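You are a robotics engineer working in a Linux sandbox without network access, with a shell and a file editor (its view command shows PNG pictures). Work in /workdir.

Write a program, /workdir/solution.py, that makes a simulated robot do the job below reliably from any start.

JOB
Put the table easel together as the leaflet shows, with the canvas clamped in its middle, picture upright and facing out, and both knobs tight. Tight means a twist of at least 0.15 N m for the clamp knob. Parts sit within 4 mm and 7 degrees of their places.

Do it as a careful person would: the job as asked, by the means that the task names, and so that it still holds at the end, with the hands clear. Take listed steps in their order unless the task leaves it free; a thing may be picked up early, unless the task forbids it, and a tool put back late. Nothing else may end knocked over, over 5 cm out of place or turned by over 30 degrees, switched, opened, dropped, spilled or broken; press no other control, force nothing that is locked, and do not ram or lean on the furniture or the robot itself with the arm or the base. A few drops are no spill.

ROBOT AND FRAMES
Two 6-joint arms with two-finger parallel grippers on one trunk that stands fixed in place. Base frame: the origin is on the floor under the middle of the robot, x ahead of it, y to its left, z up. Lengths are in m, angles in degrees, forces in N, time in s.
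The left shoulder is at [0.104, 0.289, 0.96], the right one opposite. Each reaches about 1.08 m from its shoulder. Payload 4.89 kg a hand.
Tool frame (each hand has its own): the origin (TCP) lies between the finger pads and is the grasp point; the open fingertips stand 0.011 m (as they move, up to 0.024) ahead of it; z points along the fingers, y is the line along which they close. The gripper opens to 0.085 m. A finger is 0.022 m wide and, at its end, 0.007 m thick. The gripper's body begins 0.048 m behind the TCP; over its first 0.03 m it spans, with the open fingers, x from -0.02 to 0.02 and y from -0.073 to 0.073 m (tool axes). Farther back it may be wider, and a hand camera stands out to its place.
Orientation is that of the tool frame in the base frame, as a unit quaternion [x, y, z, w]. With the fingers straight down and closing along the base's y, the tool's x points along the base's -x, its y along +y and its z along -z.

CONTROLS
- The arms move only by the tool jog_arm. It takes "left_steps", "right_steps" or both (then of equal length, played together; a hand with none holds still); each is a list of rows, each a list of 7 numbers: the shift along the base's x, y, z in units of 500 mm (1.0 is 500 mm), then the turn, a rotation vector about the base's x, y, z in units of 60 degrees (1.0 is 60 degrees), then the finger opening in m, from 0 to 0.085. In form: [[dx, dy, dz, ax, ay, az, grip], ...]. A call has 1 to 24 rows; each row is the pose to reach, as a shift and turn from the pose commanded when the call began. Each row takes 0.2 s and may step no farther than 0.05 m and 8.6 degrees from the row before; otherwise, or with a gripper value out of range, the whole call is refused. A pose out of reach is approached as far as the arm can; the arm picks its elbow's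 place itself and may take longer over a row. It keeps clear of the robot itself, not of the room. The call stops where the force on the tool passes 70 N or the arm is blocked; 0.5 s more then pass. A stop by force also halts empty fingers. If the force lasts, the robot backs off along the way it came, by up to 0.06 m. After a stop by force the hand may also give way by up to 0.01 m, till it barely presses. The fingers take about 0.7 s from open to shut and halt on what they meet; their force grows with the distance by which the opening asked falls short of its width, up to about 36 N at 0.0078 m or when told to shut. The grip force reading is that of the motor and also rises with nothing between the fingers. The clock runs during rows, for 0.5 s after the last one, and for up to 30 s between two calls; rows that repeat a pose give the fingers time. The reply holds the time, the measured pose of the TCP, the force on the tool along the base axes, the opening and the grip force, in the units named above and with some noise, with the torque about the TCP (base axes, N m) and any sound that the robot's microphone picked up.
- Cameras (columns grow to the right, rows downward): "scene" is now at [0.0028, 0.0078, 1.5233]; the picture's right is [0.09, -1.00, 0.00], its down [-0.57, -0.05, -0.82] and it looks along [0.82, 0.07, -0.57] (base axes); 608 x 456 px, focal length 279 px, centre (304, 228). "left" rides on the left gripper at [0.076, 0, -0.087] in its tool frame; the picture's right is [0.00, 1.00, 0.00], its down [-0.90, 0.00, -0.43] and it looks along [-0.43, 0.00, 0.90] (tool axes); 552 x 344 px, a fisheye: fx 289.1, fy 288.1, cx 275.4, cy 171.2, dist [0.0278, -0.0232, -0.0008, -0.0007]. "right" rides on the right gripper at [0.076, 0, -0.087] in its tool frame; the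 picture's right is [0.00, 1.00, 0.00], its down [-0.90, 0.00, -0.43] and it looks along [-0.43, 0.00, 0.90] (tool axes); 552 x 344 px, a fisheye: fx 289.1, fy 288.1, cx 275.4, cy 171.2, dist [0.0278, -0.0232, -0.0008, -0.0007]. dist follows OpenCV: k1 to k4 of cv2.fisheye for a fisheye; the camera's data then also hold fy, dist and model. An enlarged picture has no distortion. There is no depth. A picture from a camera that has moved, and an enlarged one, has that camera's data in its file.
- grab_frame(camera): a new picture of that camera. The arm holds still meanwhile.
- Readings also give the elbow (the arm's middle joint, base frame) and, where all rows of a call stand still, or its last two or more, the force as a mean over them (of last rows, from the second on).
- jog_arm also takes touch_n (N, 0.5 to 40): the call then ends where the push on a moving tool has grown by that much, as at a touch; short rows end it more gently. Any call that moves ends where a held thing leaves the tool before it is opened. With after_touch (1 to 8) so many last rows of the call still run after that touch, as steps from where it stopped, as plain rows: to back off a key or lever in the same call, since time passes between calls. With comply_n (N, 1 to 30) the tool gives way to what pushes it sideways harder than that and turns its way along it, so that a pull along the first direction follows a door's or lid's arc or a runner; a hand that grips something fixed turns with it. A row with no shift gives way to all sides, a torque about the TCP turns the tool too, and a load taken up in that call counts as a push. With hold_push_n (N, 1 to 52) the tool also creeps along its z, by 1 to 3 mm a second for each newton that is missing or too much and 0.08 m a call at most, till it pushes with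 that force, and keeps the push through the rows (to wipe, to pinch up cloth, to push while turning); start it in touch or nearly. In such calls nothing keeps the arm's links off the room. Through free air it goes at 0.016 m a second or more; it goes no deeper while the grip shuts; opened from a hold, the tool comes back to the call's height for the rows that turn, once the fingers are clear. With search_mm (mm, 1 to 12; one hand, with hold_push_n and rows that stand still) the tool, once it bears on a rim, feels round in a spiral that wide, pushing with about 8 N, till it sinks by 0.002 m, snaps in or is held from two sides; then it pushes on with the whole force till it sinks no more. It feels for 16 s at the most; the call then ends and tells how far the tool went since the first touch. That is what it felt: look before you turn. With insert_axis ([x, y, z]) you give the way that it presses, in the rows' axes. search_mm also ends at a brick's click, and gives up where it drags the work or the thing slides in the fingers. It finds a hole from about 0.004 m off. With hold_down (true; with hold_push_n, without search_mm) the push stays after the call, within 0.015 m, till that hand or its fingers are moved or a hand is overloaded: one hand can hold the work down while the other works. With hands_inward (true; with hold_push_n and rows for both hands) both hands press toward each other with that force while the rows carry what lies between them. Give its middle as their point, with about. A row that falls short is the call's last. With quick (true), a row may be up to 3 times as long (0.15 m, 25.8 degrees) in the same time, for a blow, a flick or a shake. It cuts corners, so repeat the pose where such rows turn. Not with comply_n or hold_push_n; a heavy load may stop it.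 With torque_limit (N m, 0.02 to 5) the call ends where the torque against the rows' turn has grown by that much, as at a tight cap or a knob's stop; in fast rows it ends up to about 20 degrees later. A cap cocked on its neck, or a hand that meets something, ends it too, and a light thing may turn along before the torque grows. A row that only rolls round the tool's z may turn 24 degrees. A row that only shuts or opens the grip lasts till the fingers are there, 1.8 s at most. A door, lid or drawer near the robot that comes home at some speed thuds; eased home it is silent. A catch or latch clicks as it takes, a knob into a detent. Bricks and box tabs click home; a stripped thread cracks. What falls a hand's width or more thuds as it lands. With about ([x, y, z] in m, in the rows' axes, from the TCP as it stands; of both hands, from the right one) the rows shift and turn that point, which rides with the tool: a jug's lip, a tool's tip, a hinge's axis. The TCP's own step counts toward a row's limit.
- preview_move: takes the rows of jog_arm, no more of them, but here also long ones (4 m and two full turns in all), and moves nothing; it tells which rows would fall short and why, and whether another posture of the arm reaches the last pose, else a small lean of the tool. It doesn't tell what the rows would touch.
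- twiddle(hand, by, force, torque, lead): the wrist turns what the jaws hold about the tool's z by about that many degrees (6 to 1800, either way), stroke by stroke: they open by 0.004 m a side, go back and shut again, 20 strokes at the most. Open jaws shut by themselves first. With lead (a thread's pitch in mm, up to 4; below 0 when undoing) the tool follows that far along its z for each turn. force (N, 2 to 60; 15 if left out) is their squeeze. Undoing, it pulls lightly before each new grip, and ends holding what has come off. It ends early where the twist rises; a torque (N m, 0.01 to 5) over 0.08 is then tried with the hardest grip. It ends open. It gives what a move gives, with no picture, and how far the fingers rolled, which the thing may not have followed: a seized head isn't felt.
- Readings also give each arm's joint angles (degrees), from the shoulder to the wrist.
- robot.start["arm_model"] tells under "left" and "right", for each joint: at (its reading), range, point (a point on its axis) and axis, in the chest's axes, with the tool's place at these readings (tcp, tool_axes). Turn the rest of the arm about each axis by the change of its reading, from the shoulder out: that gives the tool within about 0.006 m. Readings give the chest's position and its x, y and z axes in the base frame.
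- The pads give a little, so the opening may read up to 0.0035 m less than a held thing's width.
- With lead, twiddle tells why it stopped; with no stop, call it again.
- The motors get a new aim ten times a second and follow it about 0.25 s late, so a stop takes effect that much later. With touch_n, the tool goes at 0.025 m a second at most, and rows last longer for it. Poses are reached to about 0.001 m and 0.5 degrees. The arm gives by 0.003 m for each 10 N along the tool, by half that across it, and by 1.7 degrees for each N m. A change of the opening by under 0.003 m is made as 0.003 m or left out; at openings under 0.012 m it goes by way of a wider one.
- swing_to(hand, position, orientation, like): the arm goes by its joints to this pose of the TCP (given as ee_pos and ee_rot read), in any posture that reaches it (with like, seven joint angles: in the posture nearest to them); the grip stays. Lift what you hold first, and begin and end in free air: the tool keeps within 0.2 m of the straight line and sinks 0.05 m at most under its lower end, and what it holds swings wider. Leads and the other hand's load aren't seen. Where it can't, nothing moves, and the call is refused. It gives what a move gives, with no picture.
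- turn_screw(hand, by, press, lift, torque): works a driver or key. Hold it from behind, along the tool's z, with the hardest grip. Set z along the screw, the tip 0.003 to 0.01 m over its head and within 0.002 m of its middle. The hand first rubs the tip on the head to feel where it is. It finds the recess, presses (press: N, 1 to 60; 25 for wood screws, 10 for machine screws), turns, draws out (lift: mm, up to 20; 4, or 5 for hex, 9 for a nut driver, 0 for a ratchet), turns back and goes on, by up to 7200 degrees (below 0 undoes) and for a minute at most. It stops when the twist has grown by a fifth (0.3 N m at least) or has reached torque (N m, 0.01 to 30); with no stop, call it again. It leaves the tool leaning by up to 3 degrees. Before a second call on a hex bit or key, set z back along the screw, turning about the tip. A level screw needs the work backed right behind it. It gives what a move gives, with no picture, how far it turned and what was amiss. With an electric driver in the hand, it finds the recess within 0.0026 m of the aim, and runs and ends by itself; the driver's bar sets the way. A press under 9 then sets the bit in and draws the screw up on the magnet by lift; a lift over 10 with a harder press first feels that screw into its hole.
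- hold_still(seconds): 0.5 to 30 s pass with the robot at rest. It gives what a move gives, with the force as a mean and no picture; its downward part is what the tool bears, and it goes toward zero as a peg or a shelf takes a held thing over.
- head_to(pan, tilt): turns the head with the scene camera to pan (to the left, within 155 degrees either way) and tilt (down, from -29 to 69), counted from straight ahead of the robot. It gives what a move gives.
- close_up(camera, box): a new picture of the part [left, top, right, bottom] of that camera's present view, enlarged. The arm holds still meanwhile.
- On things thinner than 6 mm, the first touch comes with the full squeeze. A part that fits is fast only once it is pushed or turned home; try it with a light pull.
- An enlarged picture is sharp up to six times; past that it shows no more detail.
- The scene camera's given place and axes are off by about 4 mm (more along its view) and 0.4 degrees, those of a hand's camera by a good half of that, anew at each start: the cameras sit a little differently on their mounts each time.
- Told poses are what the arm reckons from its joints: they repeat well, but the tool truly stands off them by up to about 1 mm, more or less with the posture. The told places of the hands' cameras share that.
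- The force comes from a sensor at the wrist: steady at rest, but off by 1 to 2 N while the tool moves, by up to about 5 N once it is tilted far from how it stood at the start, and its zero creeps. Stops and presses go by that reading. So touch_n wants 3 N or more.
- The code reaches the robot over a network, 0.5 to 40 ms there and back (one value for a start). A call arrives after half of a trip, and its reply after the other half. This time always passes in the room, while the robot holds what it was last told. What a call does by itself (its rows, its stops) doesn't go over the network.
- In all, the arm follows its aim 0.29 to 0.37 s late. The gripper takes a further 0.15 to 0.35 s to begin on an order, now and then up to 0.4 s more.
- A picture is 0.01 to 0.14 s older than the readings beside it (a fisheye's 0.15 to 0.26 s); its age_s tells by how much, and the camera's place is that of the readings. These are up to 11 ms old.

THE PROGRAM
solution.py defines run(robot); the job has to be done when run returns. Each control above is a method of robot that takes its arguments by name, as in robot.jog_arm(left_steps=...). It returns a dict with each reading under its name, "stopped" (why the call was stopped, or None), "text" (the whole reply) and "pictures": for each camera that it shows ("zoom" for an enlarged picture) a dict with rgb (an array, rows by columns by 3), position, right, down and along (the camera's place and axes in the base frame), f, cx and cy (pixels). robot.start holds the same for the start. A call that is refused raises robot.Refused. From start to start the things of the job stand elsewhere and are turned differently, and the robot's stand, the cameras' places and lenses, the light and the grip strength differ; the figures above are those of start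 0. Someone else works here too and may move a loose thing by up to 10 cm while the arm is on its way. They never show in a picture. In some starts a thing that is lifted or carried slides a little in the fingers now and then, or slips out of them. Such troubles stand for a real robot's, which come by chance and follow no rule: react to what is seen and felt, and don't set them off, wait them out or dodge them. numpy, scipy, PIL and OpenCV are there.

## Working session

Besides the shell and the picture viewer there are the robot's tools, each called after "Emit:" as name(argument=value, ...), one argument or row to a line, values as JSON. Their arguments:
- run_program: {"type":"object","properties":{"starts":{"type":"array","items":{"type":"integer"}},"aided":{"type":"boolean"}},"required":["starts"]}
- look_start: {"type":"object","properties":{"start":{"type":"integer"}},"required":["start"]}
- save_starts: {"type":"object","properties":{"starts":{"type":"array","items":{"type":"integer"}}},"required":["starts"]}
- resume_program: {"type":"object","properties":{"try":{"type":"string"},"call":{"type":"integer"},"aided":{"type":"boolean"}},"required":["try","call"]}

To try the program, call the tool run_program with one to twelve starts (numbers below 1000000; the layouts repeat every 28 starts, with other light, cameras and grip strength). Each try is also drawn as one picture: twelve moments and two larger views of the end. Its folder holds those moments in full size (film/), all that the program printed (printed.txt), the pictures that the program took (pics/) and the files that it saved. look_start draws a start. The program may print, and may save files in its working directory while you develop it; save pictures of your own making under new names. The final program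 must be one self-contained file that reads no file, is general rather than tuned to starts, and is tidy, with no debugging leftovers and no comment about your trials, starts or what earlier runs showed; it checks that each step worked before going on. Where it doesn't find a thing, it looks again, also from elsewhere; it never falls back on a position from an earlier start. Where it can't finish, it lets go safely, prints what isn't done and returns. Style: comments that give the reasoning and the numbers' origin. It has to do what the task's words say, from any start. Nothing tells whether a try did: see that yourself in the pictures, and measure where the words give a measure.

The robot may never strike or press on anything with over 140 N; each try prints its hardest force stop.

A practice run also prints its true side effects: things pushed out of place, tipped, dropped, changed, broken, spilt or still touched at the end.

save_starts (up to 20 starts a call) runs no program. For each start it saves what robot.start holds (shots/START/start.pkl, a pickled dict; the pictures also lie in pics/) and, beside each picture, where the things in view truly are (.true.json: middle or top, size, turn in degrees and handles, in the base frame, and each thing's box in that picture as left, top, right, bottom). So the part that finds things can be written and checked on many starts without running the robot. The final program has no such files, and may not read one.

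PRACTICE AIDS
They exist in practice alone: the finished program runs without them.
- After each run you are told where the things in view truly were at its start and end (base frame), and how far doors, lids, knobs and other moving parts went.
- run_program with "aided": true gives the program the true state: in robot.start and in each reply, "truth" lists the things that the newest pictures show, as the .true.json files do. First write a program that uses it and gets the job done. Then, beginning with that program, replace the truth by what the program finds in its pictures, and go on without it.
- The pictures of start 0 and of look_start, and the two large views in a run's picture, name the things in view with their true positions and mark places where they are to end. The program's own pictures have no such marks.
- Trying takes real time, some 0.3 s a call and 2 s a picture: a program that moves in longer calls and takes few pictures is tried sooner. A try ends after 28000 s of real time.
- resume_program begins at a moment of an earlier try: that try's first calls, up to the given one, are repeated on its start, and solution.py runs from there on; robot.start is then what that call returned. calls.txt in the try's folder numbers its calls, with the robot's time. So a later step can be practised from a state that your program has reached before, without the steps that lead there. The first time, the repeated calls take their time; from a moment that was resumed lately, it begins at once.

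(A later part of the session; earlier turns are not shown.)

```bash
cd /workdir/dev; ls; wc -l s*.py; cat s8_easel.py
```

```text
ba.py
base0.py
build.py
dbg.py
e1.py
e2.py
ed.py
g1.py
g2.py
g3.py
kin.py
layouts.json
layouts.pkl
layouts.py
layouts0.pkl
m1.py
m2.py
mock.py
mont.py
over8.pkl
pr.sh
q1.py
q10.py
q2.py
q3.py
q4.py
q5.py
q6.py
q7.py
q8.py
q9.py
s0_head.py
s1_shape.py
s2_parts.py
s3_arm.py
s4_vision.py
s5_rig.py
s6_survey.py
s6x_find.py
s7_handle.py
s8_easel.py
solution_035.py
solution_038.py
state0.pkl
state1.pkl
state7.pkl
t1.py
t10.py
t11.py
t12.py
t13.py
t14.py
t2.py
t3.py
t4.py
t4a.py
t5.py
t6.py
t7.py
t8.py
t9.py
tri.py
    83 s0_head.py
   145 s1_shape.py
   175 s2_parts.py
    96 s3_arm.py
   271 s4_vision.py
   309 s5_rig.py
   105 s6_survey.py
   281 s6x_find.py
   478 s7_handle.py
   622 s8_easel.py
  2478 solution_035.py
  2536 solution_038.py
  7579 total
# ---------------------------------------------------------------------------
# Putting the parts in their places
# ---------------------------------------------------------------------------

ATTEMPTS = 11           # at one step


class Seat:
    """Where a part belongs. It gets there along its own z axis, from above.

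    place: gives the part's pose when it is home; mates: the things that it meets on its way;
    rim: how far above home (mm) it first can catch on them; looks: the heights at which it is
    lined up by sight; spots: the points of it (mm) that those pictures are to show, seen about
    along sight; slant: how far it keeps to the front for each mm above the rim; push: the force
    (N) that the easel bears on the way in.
    """

    ways = list(itertools.product(SIDE, (0, 180)))      # hands, and their rolls on the grasps

    def __init__(self, part, place, mates, grasps, rim, looks, spots, sight, push=8, slant=0,
                 offset=np.eye(4)):
        self.part, self.place, self.mates, self.grasps = part, place, mates, grasps
        self.rim, self.looks, self.spots, self.sight = rim, looks, np.array(spots) * MM, sight
        self.push, self.slant, self.offset = push, slant, offset

    def at(self, height):
        return self.place() @ self.offset @ shift(-self.slant * max(0, height - self.rim - 3), 0, height)

    def height(self):
        """How far the part is above home, in mm."""
        return (inv(self.at(0)) @ self.part.place)[2, 3] / MM

    def is_over(self):
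        """Whether the part is on or near its way in."""
        return gap(self.part.place, self.at(self.height()))[0] < 15 * MM and self.height() > -8

    def is_home(self):
        """Whether the part is well within the 4 mm and 7 degrees that the job allows."""
        off = min((inv(self.place()) @ self.part.place @ twin for twin in self.part.kind.twins),
                  key=lambda off: gap(off, np.eye(4))[1])
        middle = self.part.kind.middle
        degrees = angle(off[:3, 2], Z) if self.part.kind.round else gap(off, np.eye(4))[1]
        return np.linalg.norm(apply(off, middle) - middle) < 3 * MM and degrees < 5

    def fill(self, rig):
        bring(rig, self)
        lower(rig, self)
        hand = self.part.hand
        let_go(rig, self.part)
        look_at_seat(rig, self, hand)
        if not self.is_home():
            raise Setback(f"the {self.part.kind.name} didn't stay in its place")


class Recess(Seat):
    """The cup's seat. The cup's outline is the same either way up, so a fit doesn't tell that."""

    def fill(self, rig):
        if not self.part.hand:
            find_mouth(rig, self.part)
        super().fill(rig)
        find_mouth(rig, self.part)
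        if self.part.place[2, 2] < 0:
            raise Setback("the cup is upside down")


def usable(rig, seat):
    """For each hand the grasps with which it can bring the part home and leave it."""
    solids, wanted = rig.solids(but=[seat.part]), {hand: [] for hand in SIDE}
    for (hand, roll), grasp in itertools.product(seat.ways, seat.grasps):
        tool = grasp.tool @ turn(Z, roll)
        tools = np.array([seat.at(0) @ tool, seat.at(0) @ tool @ shift(z=-40),
                          seat.at(seat.rim) @ tool, seat.at(seat.looks[0] + 12) @ tool])
        joints = solve_arm(hand, tools)
        if np.isnan(joints).any():
            continue
        fingers = padded(hand_balls(grasp.pinch.width + LET_GO), 0.035)
        finger_room = min(solids.clearance(placed_balls(T, fingers)) for T in tools)
        arm_room = min(solids.clearance(arm_at(hand, q)[1]) for q in joints)
        if finger_room > 0 and arm_room > 2 * MM:
            cost = grasp.cost + strain(joints).max() + max(0, 1 - arm_room / (20 * MM))
            wanted[hand] += map(Grasp(grasp.pinch, tool, cost).turned, seat.part.kind.twins)
    return {hand: sorted(grasps, key=lambda grasp: grasp.cost) for hand, grasps in wanted.items()}


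def turn_to_suit(rig, part, wanted):
    """Of the turns that leave the held part the same, takes the one its grasp was chosen for."""
    best = min(wanted, key=lambda grasp: gap(grasp.tool, part.grasp.tool)[1] + 5 * grasp.cost)
    part.grasp = part.grasp.turned(inv(best.twin))
    part.place = rig.tool(part.hand) @ inv(part.grasp.tool)


def square_up(rig, but=()):
    """Takes the fitted parts to be just in their seats."""
    for thing in rig.easel:
        if thing.seat and thing not in but:
            thing.place = thing.seat.place()


def play_of(rig, part):
    """How far a part of the easel may be from where it would be with everything square."""
    if part.kind is BASE:                   # it has about 1 mm of play in its cleats
        return Doubt(rig.easel, (0.7, 0.7, 0.1), (0.05, 0.05, 0.5))
    if part.kind is UPRIGHT:                # 0.2 mm of play each way in a socket 40 mm deep
        return Doubt([part], 0.4, (0.45, 0.45, 0.8), part.place @ shift(z=SOCKET_DEPTH / 2))
    return Doubt([part], (1.5, 1.5, 0.7), 0.7)


def views_of(rig, hand, points):
    """Pictures by the other hand, this one and the head, and the doubts of their cameras."""
    views = [rig.snap(camera, points) for camera in (OTHER[hand], hand, "scene")]
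    return views, [camera_doubt(view) for view in views]


def look_at_joint(rig, seat):
    """Finds the held part and its mates in the same pictures, so that camera errors cancel."""
    part = seat.part
    views, doubts = views_of(rig, part.hand, np.vstack(
        [cube(spot, 22) for height in (seat.rim, seat.height())
         for spot in apply(seat.at(height), seat.spots)]))
    square_up(rig)
    share = see_held(rig, part, views, seat.mates, [play_of(rig, mate) for mate in seat.mates] + doubts)
    square_up(rig, seat.mates)
    if share < 0.5:
        raise Setback(f"the {part.kind.name} isn't seen in the fingers")


def carry(rig, part, place, pace=4, **options):
    """Moves a held part straight to a pose, allowing for how the tool stands off its aim."""
    return rig.line(part.hand, place @ inv(part.place) @ rig.aim[part.hand], pace, **options)


def line_up(rig, seat):
    part, hand = seat.part, seat.part.hand
    above = seat.at(seat.looks[0] + 12) @ part.grasp.tool
    make_way(rig, hand, above)
    rig.travel(hand, above)
    for height in seat.looks:
        if carry(rig, part, seat.at(height), touch_n=6):
            raise Setback(f"the {part.kind.name} met something on its way")
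        if height == seat.looks[0]:
            spots = np.vstack([apply(seat.at(h), seat.spots) for h in (seat.rim + 1, height)])
            home = solve_arm(hand, seat.at(0) @ part.grasp.tool)
            sight = np.array(seat.sight) * (1, SIDE[hand], 1)
            rig.watch(OTHER[hand], spots, sight, avoid=rig.body(hand, home))
        for _ in range(3):
            look_at_joint(rig, seat)
            distance, degrees = gap(part.place, seat.at(height))
            carry(rig, part, seat.at(height))
            if distance < 4 * MM and degrees < 3:
                break


def feel_in(rig, seat):
    """From the rim, lets the hand feel round for the way in."""
    hand = seat.part.hand
    rig.play(hand, [rig.aim[hand]] * 4, hold_push_n=seat.push, search_mm=3,
             insert_axis=(-seat.at(0)[:3, 2]).tolist())
    rig.aim[hand] = rig.tool(hand)


def grope(rig, seat):
    """From the rim, tries spot after spot with a light touch, each time the likeliest one left.

    That is for where the hand's own search, which pushes with 8 N, would tip the easel.
    """
    part, spots = seat.part, np.mgrid[-3:3.1:0.2, -3:3.1:0.2].reshape(2, -1).T
    odds, aim = (1 + (spots ** 2).sum(1)) ** -2.0, np.zeros(2)
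    for _ in range(10):
        tried = apply(inv(seat.at(0)) @ part.place, seat.spots[0])[:2] / MM
        # The chamfers draw a part in from about 0.7 mm off.
        odds *= 1 - 0.95 * np.exp(-(np.linalg.norm(spots - tried, axis=1) / 0.7) ** 4)
        # The joints' friction makes the part land beside its aim, much the same each time.
        aim = spots[odds.argmax()] - np.clip(tried - aim, -1, 1)
        carry(rig, part, seat.at(seat.rim + 2) @ shift(*aim), rest=1)
        slide(rig, seat, 7, 0.7, 3.5)
        if seat.height() < seat.rim - 3:
            return


def lower(rig, seat):
    part = seat.part
    carry(rig, part, seat.at(seat.rim + 3), 3, touch_n=4, rest=1)
    if slide(rig, seat, min(8, seat.height() - 1), 0.7, 3.5) and seat.height() > seat.rim - 3:
        (feel_in if seat.push >= 8 else grope)(rig, seat)
        if seat.height() > seat.rim - 3:
            raise Setback(f"the {part.kind.name} didn't go in")
    if seat.height() > 6:
        slide(rig, seat, seat.height() - 4, 5 if seat.push >= 8 else 1.5, seat.push)
    slide(rig, seat, seat.height() + 4, 0.7, min(5, seat.push))
    if abs(seat.height()) > 3:
        raise Setback(f"the {part.kind.name} isn't home")


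def slide(rig, seat, mm, pace, force):
    hand = seat.part.hand
    return rig.line(hand, moved(rig.aim[hand], -seat.at(0)[:3, 2] * mm * MM), pace, touch_n=force)


def look_at_seat(rig, seat, hand):
    """Finds how a part sits once the hand has left it."""
    part, things = seat.part, [*seat.mates, seat.part]
    views, doubts = views_of(rig, hand, np.vstack(
        [cube(spot, 30) for spot in apply(seat.place(), [*seat.spots, part.kind.middle])]))
    square_up(rig)
    part.place = seat.place()
    fit(views, things, rig.seen(), [play_of(rig, thing) for thing in things] + doubts)
    if support(views, [part], rig.seen())[0] < 0.5:
        raise Setback(f"the {part.kind.name} isn't seen in its place")


def find_easel(rig):
    """Makes sure that the easel stands as it did, or else finds how it stands now."""
    square_up(rig)
    base, before = rig.easel[0], rig.easel[0].place
    corners = np.vstack([thing.corners() for thing in rig.easel])
    views = [rig.snap("scene", np.vstack([corners - 0.04, corners + 0.04]))]

    def fit_from(place, mm, degrees):
        base.place = place
        square_up(rig)
        fit(views, rig.easel, rig.seen(),
            [Doubt(rig.easel, (mm, mm, mm / 5), (degrees / 5, degrees / 5, degrees), place)])
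        return support(views, rig.easel, rig.seen())[0], base.place

    share, place = fit_from(before, 1.5, 1)
    if share > 0.55 and gap(place, before)[0] < 2.5 * MM and gap(place, before)[1] < 1.5:
        base.place = before
    else:
        fits = [fit_from(before @ turn(Z, yaw), 8, 4) for yaw in (0, -8, 8, -16, 16)]
        base.place = place = max(fits, key=lambda result: result[0])[1]
        square_up(rig)
        views += look_round(rig, apply(place @ BLOCK, (0, 0, 0)), 110)
        if fit_from(place, 2, 1.5)[0] < 0.55:
            base.place = before
    square_up(rig)


def take_stock(rig, seat, start_over):
    """After a setback: backs the part out if it is still held, and else finds out where it is."""
    part = seat.part
    with contextlib.suppress(Setback):
        rig.rest(1.5)                       # fingers that have lost their part need time to shut
    if part.hand:
        if seat.is_over() and seat.height() < seat.looks[0]:
            slide(rig, seat, seat.height() - seat.looks[0], 3, 8)
        if not start_over or part.kind is CANVAS:       # laid flat, the canvas can't be taken again
            return
        set_down(rig, part)
    if part.place is not None:
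        part.place = seat.place() if seat.is_over() and seat.height() < seat.rim else part.rested
    clear_away(rig)
    find_easel(rig)
    guess = part.place
    locate(rig, part, guess)
    if guess is not None and gap(guess, part.place)[0] > 10 * MM:
        # Whatever lay along its way may have been pushed aside.
        trail = np.vstack([placed_balls(between(guess, part.place, share), part.kind.balls)
                           for share in np.linspace(0, 1, 6)])
        for other in [thing for thing in rig.things if thing is not part and thing not in rig.easel]:
            if (other.place is not None
                    and other.kind.solids.clearance(placed_balls(inv(other.place), trail)) < 3 * MM):
                with contextlib.suppress(Setback):      # it is looked for again when it is due
                    locate(rig, other, other.place)


def clear_away(rig):
    for hand in SIDE:
        if not rig.opening[hand]:
            open_and_leave(rig, hand)
        rig.park(hand)


def bring(rig, seat):
    """Brings the part from wherever it is to just over its seat."""
    square_up(rig)
    wanted = usable(rig, seat)
    fetch(rig, seat.part, wanted)
    turn_to_suit(rig, seat.part, wanted[seat.part.hand])
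    line_up(rig, seat)


def put_in(rig, seat):
    """Does one step of the leaflet, afresh after each setback."""
    part = seat.part
    for attempt in range(ATTEMPTS):
        try:
            rig.whim = 0.4 * max(0, attempt - 1)
            if attempt or part.place is None:
                take_stock(rig, seat, start_over=attempt in (4, 8))
            if part.hand or not seat.is_home():
                seat.fill(rig)
            part.seat = seat
            rig.easel.append(part)
            return
        except Setback as setback:
            print(f"Setback: {setback}.")
    raise Setback(f"the {part.kind.name} couldn't be put in")


# ---------------------------------------------------------------------------
# The knobs. No arm reaches over the studs, so the wrist can't roll them on: the
# hand comes from the front and swings about the stud, stroke by stroke.
# ---------------------------------------------------------------------------

THREAD_START = 6.8      # so far over the rail (mm) a knob that is slipped on meets the thread
THREAD_TURNS = 6        # from there to the rail
PITCH = 1               # mm
# The sensor tells a twist to about 0.05 N m. Once a knob bears, its twist grows by 0.011 N m a
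# degree. Twice the 0.15 N m asked allows for the sensor, and is yet well under the 0.6 N m at
# which the pads slip round the knob and may wrench the easel out of its cleats.
TIGHT = 0.3
SHORTEST_STROKE, LAST_STROKES = 60, 240     # degrees; over the last ones the twist is watched
# Whenever a hand is at work on the easel, the pegs creep out under the ledge, by up to 0.4 mm
# a stroke. They are pressed home after each of these rounds of strokes, before they are 4 mm out.
< truncated lines 393-399 >
...rm reaches farther round; from below, its camera sees the hole
    to_go, twists = 0, ()       # degrees that are left to turn; the twist at each stroke's end
    drift = 0                   # how fast the sensor's zero sinks as the hand swings, N m a degree

    def is_tight(self):
        """Pads that slip at less than TIGHT must show two thirds of it three times."""
        twists = np.array(self.twists)
        return (twists > TIGHT).any() or (twists > 2 / 3 * TIGHT).sum() >= 3

    def is_home(self):
        return self.is_tight() and super().is_home()

    def fill(self, rig):
        knob, hand = self.part, self.ways[0][0]
        if knob.hand or not self.is_over() or self.height() > self.rim - 3:
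            bring(rig, self)
            rig.park(OTHER[hand])
            first = max(-55, sweep(rig, self, hand, knob.grasp.tool)[0])
            lower(rig, self)
            # The first stroke is made while the hand still holds the knob square to the stud.
            swing(rig, hand, self.place(), first, first / 360 * PITCH)
            self.to_go, self.twists = THREAD_TURNS * 360 + first, ()
            let_go(rig, knob)
        for strokes in ROUNDS:
            if not self.is_tight():
                screw_down(rig, self, hand, strokes)
            if self.is_tight():
                break
            press_pegs(rig)
        look_at_seat(rig, self, hand)
        if not self.is_home():
            raise Setback("a knob didn't get tight on the rail")


def sweep(rig, seat, hand, tool):
    """Between which turns about the stud (degrees) the hand is free with this grasp."""
    square_up(rig, but=seat.mates[:1])      # the rail lies on that upright
    solids = rig.solids(but=[seat.part])
    balls = padded(hand_balls(KNOB.pinches[0].width + LET_GO), 0.07)    # a swinging wrist cuts corners

    def free(yaw):
        at = seat.place() @ shift(z=2) @ turn(Z, yaw) @ tool      # no corner is cut downward
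        q, drawn_back = solve_arm(hand, np.array([at, at @ shift(z=-40)]))
        return (strain(q) < 0.6 and strain(drawn_back) < 1.5
                and solids.clearance(placed_balls(at, balls)) > 0
                and solids.clearance(arm_at(hand, q)[1]) > 10 * MM)
    return [way * max(itertools.takewhile(lambda far: free(way * far), range(0, 95, 5)), default=0)
            for way in (-1, 1)]


def swing(rig, hand, axis, degrees, mm):
    """Turns the tool about the z axis of a pose while it moves so far along it."""
    shares = np.linspace(0, 1, int(abs(degrees) / 8.4) + 2)
    return rig.play(hand, [axis @ turn(Z, degrees * share) @ shift(z=mm * share) @ inv(axis)
                           @ rig.aim[hand] for share in [*shares[1:], 1]])


def height_on_stud(rig, seat, hand):
    """How far over the rail the knob is seen, in mm."""
    knob = seat.part
    view, things = rig.snap(hand, cube(knob.middle(), 35)), [*seat.mates, knob]
    before = view.place
    fit([view], things, rig.seen(),
        [Doubt([view], 1, 0.1), Doubt([knob], (0.3, 0.3, 1.5), (1, 1, 0.01), knob.place)])
    if support([view], things, rig.seen())[0] < 0.7 or gap(view.place, before)[0] > 4.5 * MM:
        raise Setback("the easel has moved under the hand")
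    return (inv(seat.place()) @ knob.place)[2, 3] / MM


def stroke(rig, seat, hand, degrees):
    """Takes the knob, turns it on by so much or till it is tight, and lets go. Returns the turn."""
    axis, opening, turned = seat.place(), rig.opening[hand], 0

    def twist_read():
        lever = (rig.tool(hand) - axis)[:3, 3]
        return (rig.reading[hand + "_ft_torque"] + np.cross(lever, rig.force(hand))) @ axis[:3, 2]

    zero = loaded = twist_read()
    rig.set_fingers(hand, 0)
    if abs(rig.width(hand) - KNOB.pinches[0].width) > 4 * MM:
        raise Setback("a knob isn't on its stud")
    while turned < degrees - 1 and loaded - zero + seat.drift * turned < 1.1 * TIGHT:
        step = min(degrees - turned, max(7.5, seat.to_go - LAST_STROKES))
        if swing(rig, hand, axis, -step, -np.clip(seat.to_go, 0, step) / 360 * PITCH):
            raise Setback("a knob slipped out of the fingers")
        turned, seat.to_go, loaded = turned + step, seat.to_go - step, twist_read()
    # The sensor's zero changes with the hand's pose, so it is read again at this one, unloaded.
    rig.set_fingers(hand, opening)
    seat.twists += (loaded - twist_read(),)
    seat.drift = max(0, zero - twist_read()) / max(turned, SHORTEST_STROKE)
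    return turned


def screw_down(rig, seat, hand, strokes):
    """Gives a knob that is on its stud so many strokes, or as many as make it tight."""
    knob, axis, yaw = seat.part, seat.place(), 0
    grasp, (low, high) = max(((grasp, sweep(rig, seat, hand, grasp.tool)) for grasp in seat.grasps),
                             key=lambda option: np.ptp(option[1]) - 50 * option[0].cost)
    if high - low < SHORTEST_STROKE / 2:
        raise Setback("there is no room to turn a knob")

    def reckoned():
        return axis @ shift(z=max(0, seat.to_go / 360 * PITCH))

    def swing_open(degrees):
        if swing(rig, hand, axis, degrees, 0):
            raise Setback("the open hand was stopped at a knob")

    knob.place = reckoned()
    rig.ready_fingers(hand, grasp.pinch.width + LET_GO)
    rig.travel(hand, knob.place @ grasp.tool @ shift(z=-40))
    rig.glide(hand, knob.place @ grasp.tool, 5)
    for _ in range(strokes):
        span = min(max(seat.to_go, SHORTEST_STROKE), high - low)
        start = np.clip(span / 2, low + span, high)
        swing_open(start - yaw)
        yaw = start - stroke(rig, seat, hand, span)
        if seat.is_tight():
            break
    swing_open(-yaw)
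    knob.place = reckoned()
    rig.glide(hand, rig.aim[hand] @ shift(z=-40), 8)
    # A thread may catch late, and pads may slip. One picture tells the height to about 1.5 mm.
    seat.to_go = max(seat.to_go, (height_on_stud(rig, seat, hand) - 1.6) / PITCH * 360)


def press_pegs(rig, hand="left"):
    """Pushes both pegs home with an edge of the shut fingertips, which pass under the ledge."""
    rig.ready_fingers(hand, 0)
    for peg in (thing for thing in rig.easel if thing.kind is PEG):
        clear, near, past = (peg.seat.place() @ frame((PEG_HEAD + out) * MM * Z, leaning(105), Y)
                             @ pose((11 * MM, 0, -fingertip(0))) for out in (30, 9, -6))
        make_way(rig, hand, clear)
        rig.travel(hand, clear)
        rig.glide(hand, near, 5, touch_n=5, rest=1)
        rig.line(hand, past, 0.7, touch_n=5)        # a peg slides at 2 N; over 6 N tips the easel
        rig.glide(hand, clear, 10)


def pegs_are_home(rig, hand="right"):
    """Looks at the pegs from the side, and at the base, which a knob's twist turns in its cleats."""
    square_up(rig)
    base, pegs = rig.easel[0], [thing for thing in rig.easel if thing.kind is PEG]
    heads = np.vstack([apply(peg.place, cube(PEG_HEAD / 2 * MM * Z, 6)) for peg in pegs])
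    rig.park(OTHER[hand])
    rig.watch(hand, heads, (0.4, 0.9, 0), (0.22, 0.27))
    views, doubts = views_of(rig, hand, cube(apply(base.place @ BLOCK, (0, 0, 0)), (50, 90, 60)))
    fit(views, [base, *pegs], rig.seen(),
        [Doubt(rig.easel, (2, 2, 1), (0.6, 0.6, 1.5), base.place),
         *(Doubt([peg], (0.5, 0.5, 3), (0.7, 0.7, 0.01), peg.place) for peg in pegs), *doubts])
    return all(peg.seat.is_home() for peg in pegs) and support(views, pegs, rig.seen())[0] > 0.5


def push_off_cleat(rig):
    """Pushes the base down between its cleats if it rides on one, and tells whether it did ride."""
    base, board = rig.easel[0], rig.board.place
    # The top edge over each cleat, with x pointing inward, and a lean that gives the hand room.
    edges = [(shift(x, y, 21) @ turn(Z, yaw), lean) for x, y, yaw, lean in
             ((-52, 0, 0, 45), (45, -95, 90, 30), (45, 95, -90, 30), (125, 0, 180, 90))]
    edge, lean = max(edges, key=lambda entry: (base.place @ entry[0])[2, 3])
    rides = (base.place @ edge - board @ edge)[2, 3] > 1.8 * MM       # heights are seen to 0.7 mm
    if rides:
        hand = "left" if edge[1, 3] > 0 else "right"
        clear, near, home = (board @ edge @ frame(-out * MM * X, leaning(lean), -Y)
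                             @ pose((-lift * MM, 0, -fingertip(0)))
                             for out, lift in ((35, -15), (15, 0), (0, 0)))
        rig.park(OTHER[hand])
        rig.ready_fingers(hand, 0)
        rig.travel(hand, clear)
        rig.glide(hand, near, 5, touch_n=5, rest=1)
        rig.line(hand, home, 0.7, touch_n=12)       # the easel weighs about 7 N
        rig.glide(hand, clear, 10)
        base.place = board
    else:
        spot = apply(inv(board), base.place[:3, 3]) * (1, 1, 0)
        base.place = frame(apply(board, spot), board[:3, 2], base.place[:3, 1])
    square_up(rig)
    return rides


def settle(rig):
    """Puts back what a hand at the easel's top may have shifted: the pegs, and the base."""
    pegs_home = False
    for _ in range(4):
        with contextlib.suppress(Setback):
            press_pegs(rig)
            pegs_home = pegs_are_home(rig)
            if not push_off_cleat(rig) and pegs_home:
                return
    if not pegs_home:
        raise Setback("the pegs have crept out and can't be pressed home")
    print("The base stays up on one of its cleats.")


# ---------------------------------------------------------------------------
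# The job
# ---------------------------------------------------------------------------

def leaning(degrees, yaw=0):
    """The direction toward the easel's back, tipped down and then turned to the left."""
    return (turn(Z, yaw) @ turn(Y, degrees))[:3, 0]


def seats(rig):
    """The leaflet's steps 2 to 9. Its step 1, the base, lies ready between its cleats."""
    uprights, pegs, knobs = ([t for t in rig.things if t.kind is kind] for kind in (UPRIGHT, PEG, KNOB))
    base, ledge, canvas, clamp, rail, cup = (next(t for t in rig.things if t.kind is kind)
                                             for kind in (BASE, LEDGE, CANVAS, CLAMP, RAIL, CUP))
    both = [(0, -SPAN, 0), (0, SPAN, 0)]

    def across(height):
        """Midway between the uprights, so high above their feet."""
        right, left = (upright.place @ shift(z=height) for upright in uprights)
        return frame((right + left)[:3, 3] / 2, (right + left)[:3, 2], (left - right)[:3, 3])

    def from_front(pinch, bite):
        """Grasps by a bar's thickness, in its middle."""
        spot = pinch.at[:3, 3] / MM - (pinch.size[0] / 2 / MM, 0, 0)
        return [grasp_at(pinch, spot, X, Z, bite)]

    for upright, y in zip(uprights, (-SPAN, SPAN)):
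        yield Seat(upright, lambda y=y: base.place @ BLOCK @ shift(0, y, -SOCKET_DEPTH), [base],
                   [grasp_at(UPRIGHT.pinches[0], (0, 0, 115), leaning(lean), Y, 9, lean / 50)
                    for lean in (15, 25)],
                   SOCKET_DEPTH, [SOCKET_DEPTH + 13], [(0, 0, 0)], (0.6, 0.6, -0.55))
    for peg, upright in zip(pegs, uprights):
        yield Seat(peg, lambda upright=upright: upright.place @ shift(-7, 0, PEG_HOLE) @ ALONG_HOLE,
                   [base, upright],
                   [grasp_at(PEG.pinches[0], (0, 0, 12), leaning(90 + lean), Y, 5, lean / 50)
                    for lean in (15, 25, 35)],
                   PEG_PIN, [PEG_PIN + 8], [(0, 0, -PEG_PIN), (0, 0, 0)], (0.45, 0.8, -0.4), push=3.5)
    ledge_height, from_side = PEG_HOLE + 7, (0.6, 0.75, -0.25)
    rim = UPRIGHT_LENGTH - ledge_height
    yield Seat(ledge, lambda: across(ledge_height), uprights, from_front(LEDGE.pinches[1], 16),
               rim, [rim + 36, rim + 11], both, from_side)
    # Beside an upright, 14 mm of the canvas are free for the fingers. Where the arms don't reach
    # that far back, the canvas is stood on the ledge more upright and settles back by itself.
    by_edge = [grasp_at(CANVAS.pinches[0], (0, 80 * side, z), leaning(lean, -90 * side), X, bite, cost)
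               for side in (1, -1) for z, cost in ((65, 0), (40, 0.2))
               for lean, bite in ((20, 9), (35, 7), (50, 5))]
    for tilt in (0, 5, 10):
        seat = Seat(canvas, lambda: across(ledge_height + BAR) @ shift(-15.3), [ledge, *uprights],
                    by_edge, 7, [7 + 15], [(0, -80, 0), (0, 80, 0), (0, 0, 60)], (0.9, 0.3, -0.4),
                    slant=1, offset=shift(-8) @ turn(Y, -tilt) @ shift(8))
        if any(grasp.cost < 0.6 for grasp in usable(rig, seat)["left"]):
            break
    yield seat
    clamp_height = ledge_height + BAR + CANVAS_HEIGHT
    rim = UPRIGHT_LENGTH - clamp_height
    yield Seat(clamp, lambda: across(clamp_height), uprights, from_front(CLAMP.pinches[1], 8),
               rim, [rim + 36, rim + 11], both, from_side)
    rim = STUD_END - UPRIGHT_LENGTH
    yield Seat(rail, lambda: across(UPRIGHT_LENGTH), uprights, from_front(RAIL.pinches[1], 18),
               rim, [rim + 10], both, from_side)
    rim -= RAIL_THICKNESS + THREAD_START
    on_rail = shift(z=UPRIGHT_LENGTH + RAIL_THICKNESS)
    for knob, upright in zip(knobs, uprights):
        yield Stud(knob, lambda upright=upright: upright.place @ on_rail, [upright, rail],
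                   [grasp_at(KNOB.pinches[0], (0, 0, 16), leaning(lean), Y, 8, lean / 100)
                    for lean in (8, 20, 35)],
                   rim, [rim + 6], [(0, 0, 0)], (0.15, 1, 0), push=3, offset=shift(z=THREAD_START))
    yield Recess(cup, lambda: base.place @ CUP_RECESS @ shift(z=-RECESS_DEPTH), [base],
                 [grasp_at(CUP.pinches[0], (0, 0, 28), leaning(lean), Y, 8, (90 - lean) / 100)
                  for lean in (90, 70, 50, 35)],
                 RECESS_DEPTH - 3, [RECESS_DEPTH + 12], [(0, 0, 0)], (0.5, 0.7, -0.5))


def survey(rig):
    """Finds the board, the parts in its holders and the four that lie loose."""
    for attempt in range(3):
        try:
            find_board(rig)
            views = calibrate(rig)
            break
        except Setback:
            if attempt == 2:
                raise
    for kind in (CLAMP, CUP, KNOB, KNOB):
        rig.things.append(Thing(kind))
        with contextlib.suppress(Setback):              # it is looked for again when it is due
            locate(rig, rig.things[-1], views=views)


def run(robot):
    rig = Rig(robot)
    try:
        survey(rig)
        for seat in seats(rig):
            put_in(rig, seat)
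            if seat.part.kind in (RAIL, KNOB):
                settle(rig)
        print("The easel is put together, and both knobs are tight.")
    except (Setback, robot.Refused) as trouble:
        left = ", ".join(thing.kind.name for thing in rig.things if thing not in rig.easel)
        print(f"Not finished: {trouble}. Still to be fitted: {left or 'all parts'}.")
    with contextlib.suppress(Setback, robot.Refused):
        for thing in rig.things:
            if thing.hand:
                set_down(rig, thing)
        if rig.things:
            clear_away(rig)
```

```bash
cd /workdir/dev; cat /tmp/c.py; cat build.py; cat ed.py
```

```text
import sys,glob,time,json
sys.path.insert(0,'/workdir')
import solution as S
from solution import *
S.SAVE=False
rig,views,ex=replay('/workdir/runs/039_start2016/r150_base.pkl'); rig.searching=False
B0=rig.board.place.copy(); P0=[t.place for t in rig.things]
for bx,by in ((.785,.201),(.785,.101),(.885,.101),(.885,.151),(.835,.201)):
  D=pose((bx-B0[0,3],by-B0[1,3],0)); rig.board.place=board=D@B0
  for t,p in zip(rig.things,P0): t.place=D@p
  for x,y,yaw,lean in ((-52,0,0,45),(45,-95,90,30),(45,95,-90,30),(125,0,180,90)):
    edge=shift(x,y,21)@turn(Z,yaw); hand="left" if y>0 else "right"; o=[]
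    for out,lift in ((35,-15),(15,0),(0,0)):
        T=board@edge@frame(-out*MM*X,leaning(lean),-Y)@pose((-lift*MM,0,-fingertip(0)))
        q=solve_arm(hand,T)
        if np.isnan(q).any(): o.append(None); continue
        sol=rig.solids(but=[rig.things[0],*[t for t in rig.things if t.kind is CUP]])
        o.append((round(float(strain(q)),2),round(float(sol.clearance(placed_balls(T,hand_balls(0))))*1000,1),round(float(sol.clearance(arm_at(hand,q)[1]))*1000)))
    S._print(bx,by,yaw,o) if hasattr(S,'_print') else print(bx,by,yaw,o)
import sys,glob
parts=sorted(glob.glob('/workdir/dev/s[0-9]*_*.py'))+['/workdir/dev/'+f for f in sys.argv[1:]]
open('/workdir/solution.py','w').write('\n\n\n'.join(open(p).read().strip('\n') for p in parts)+'\n')
def sub(f,a,b,n=1):
    s=open(f).read(); assert a in s,(f,a); open(f,'w').write(s.replace(a,b,n))
def cut(f,a,b,new):
    s=open(f).read(); i=s.index(a); j=s.index(b,i) if b else len(s); open(f,'w').write(s[:i]+new+s[j:])
```

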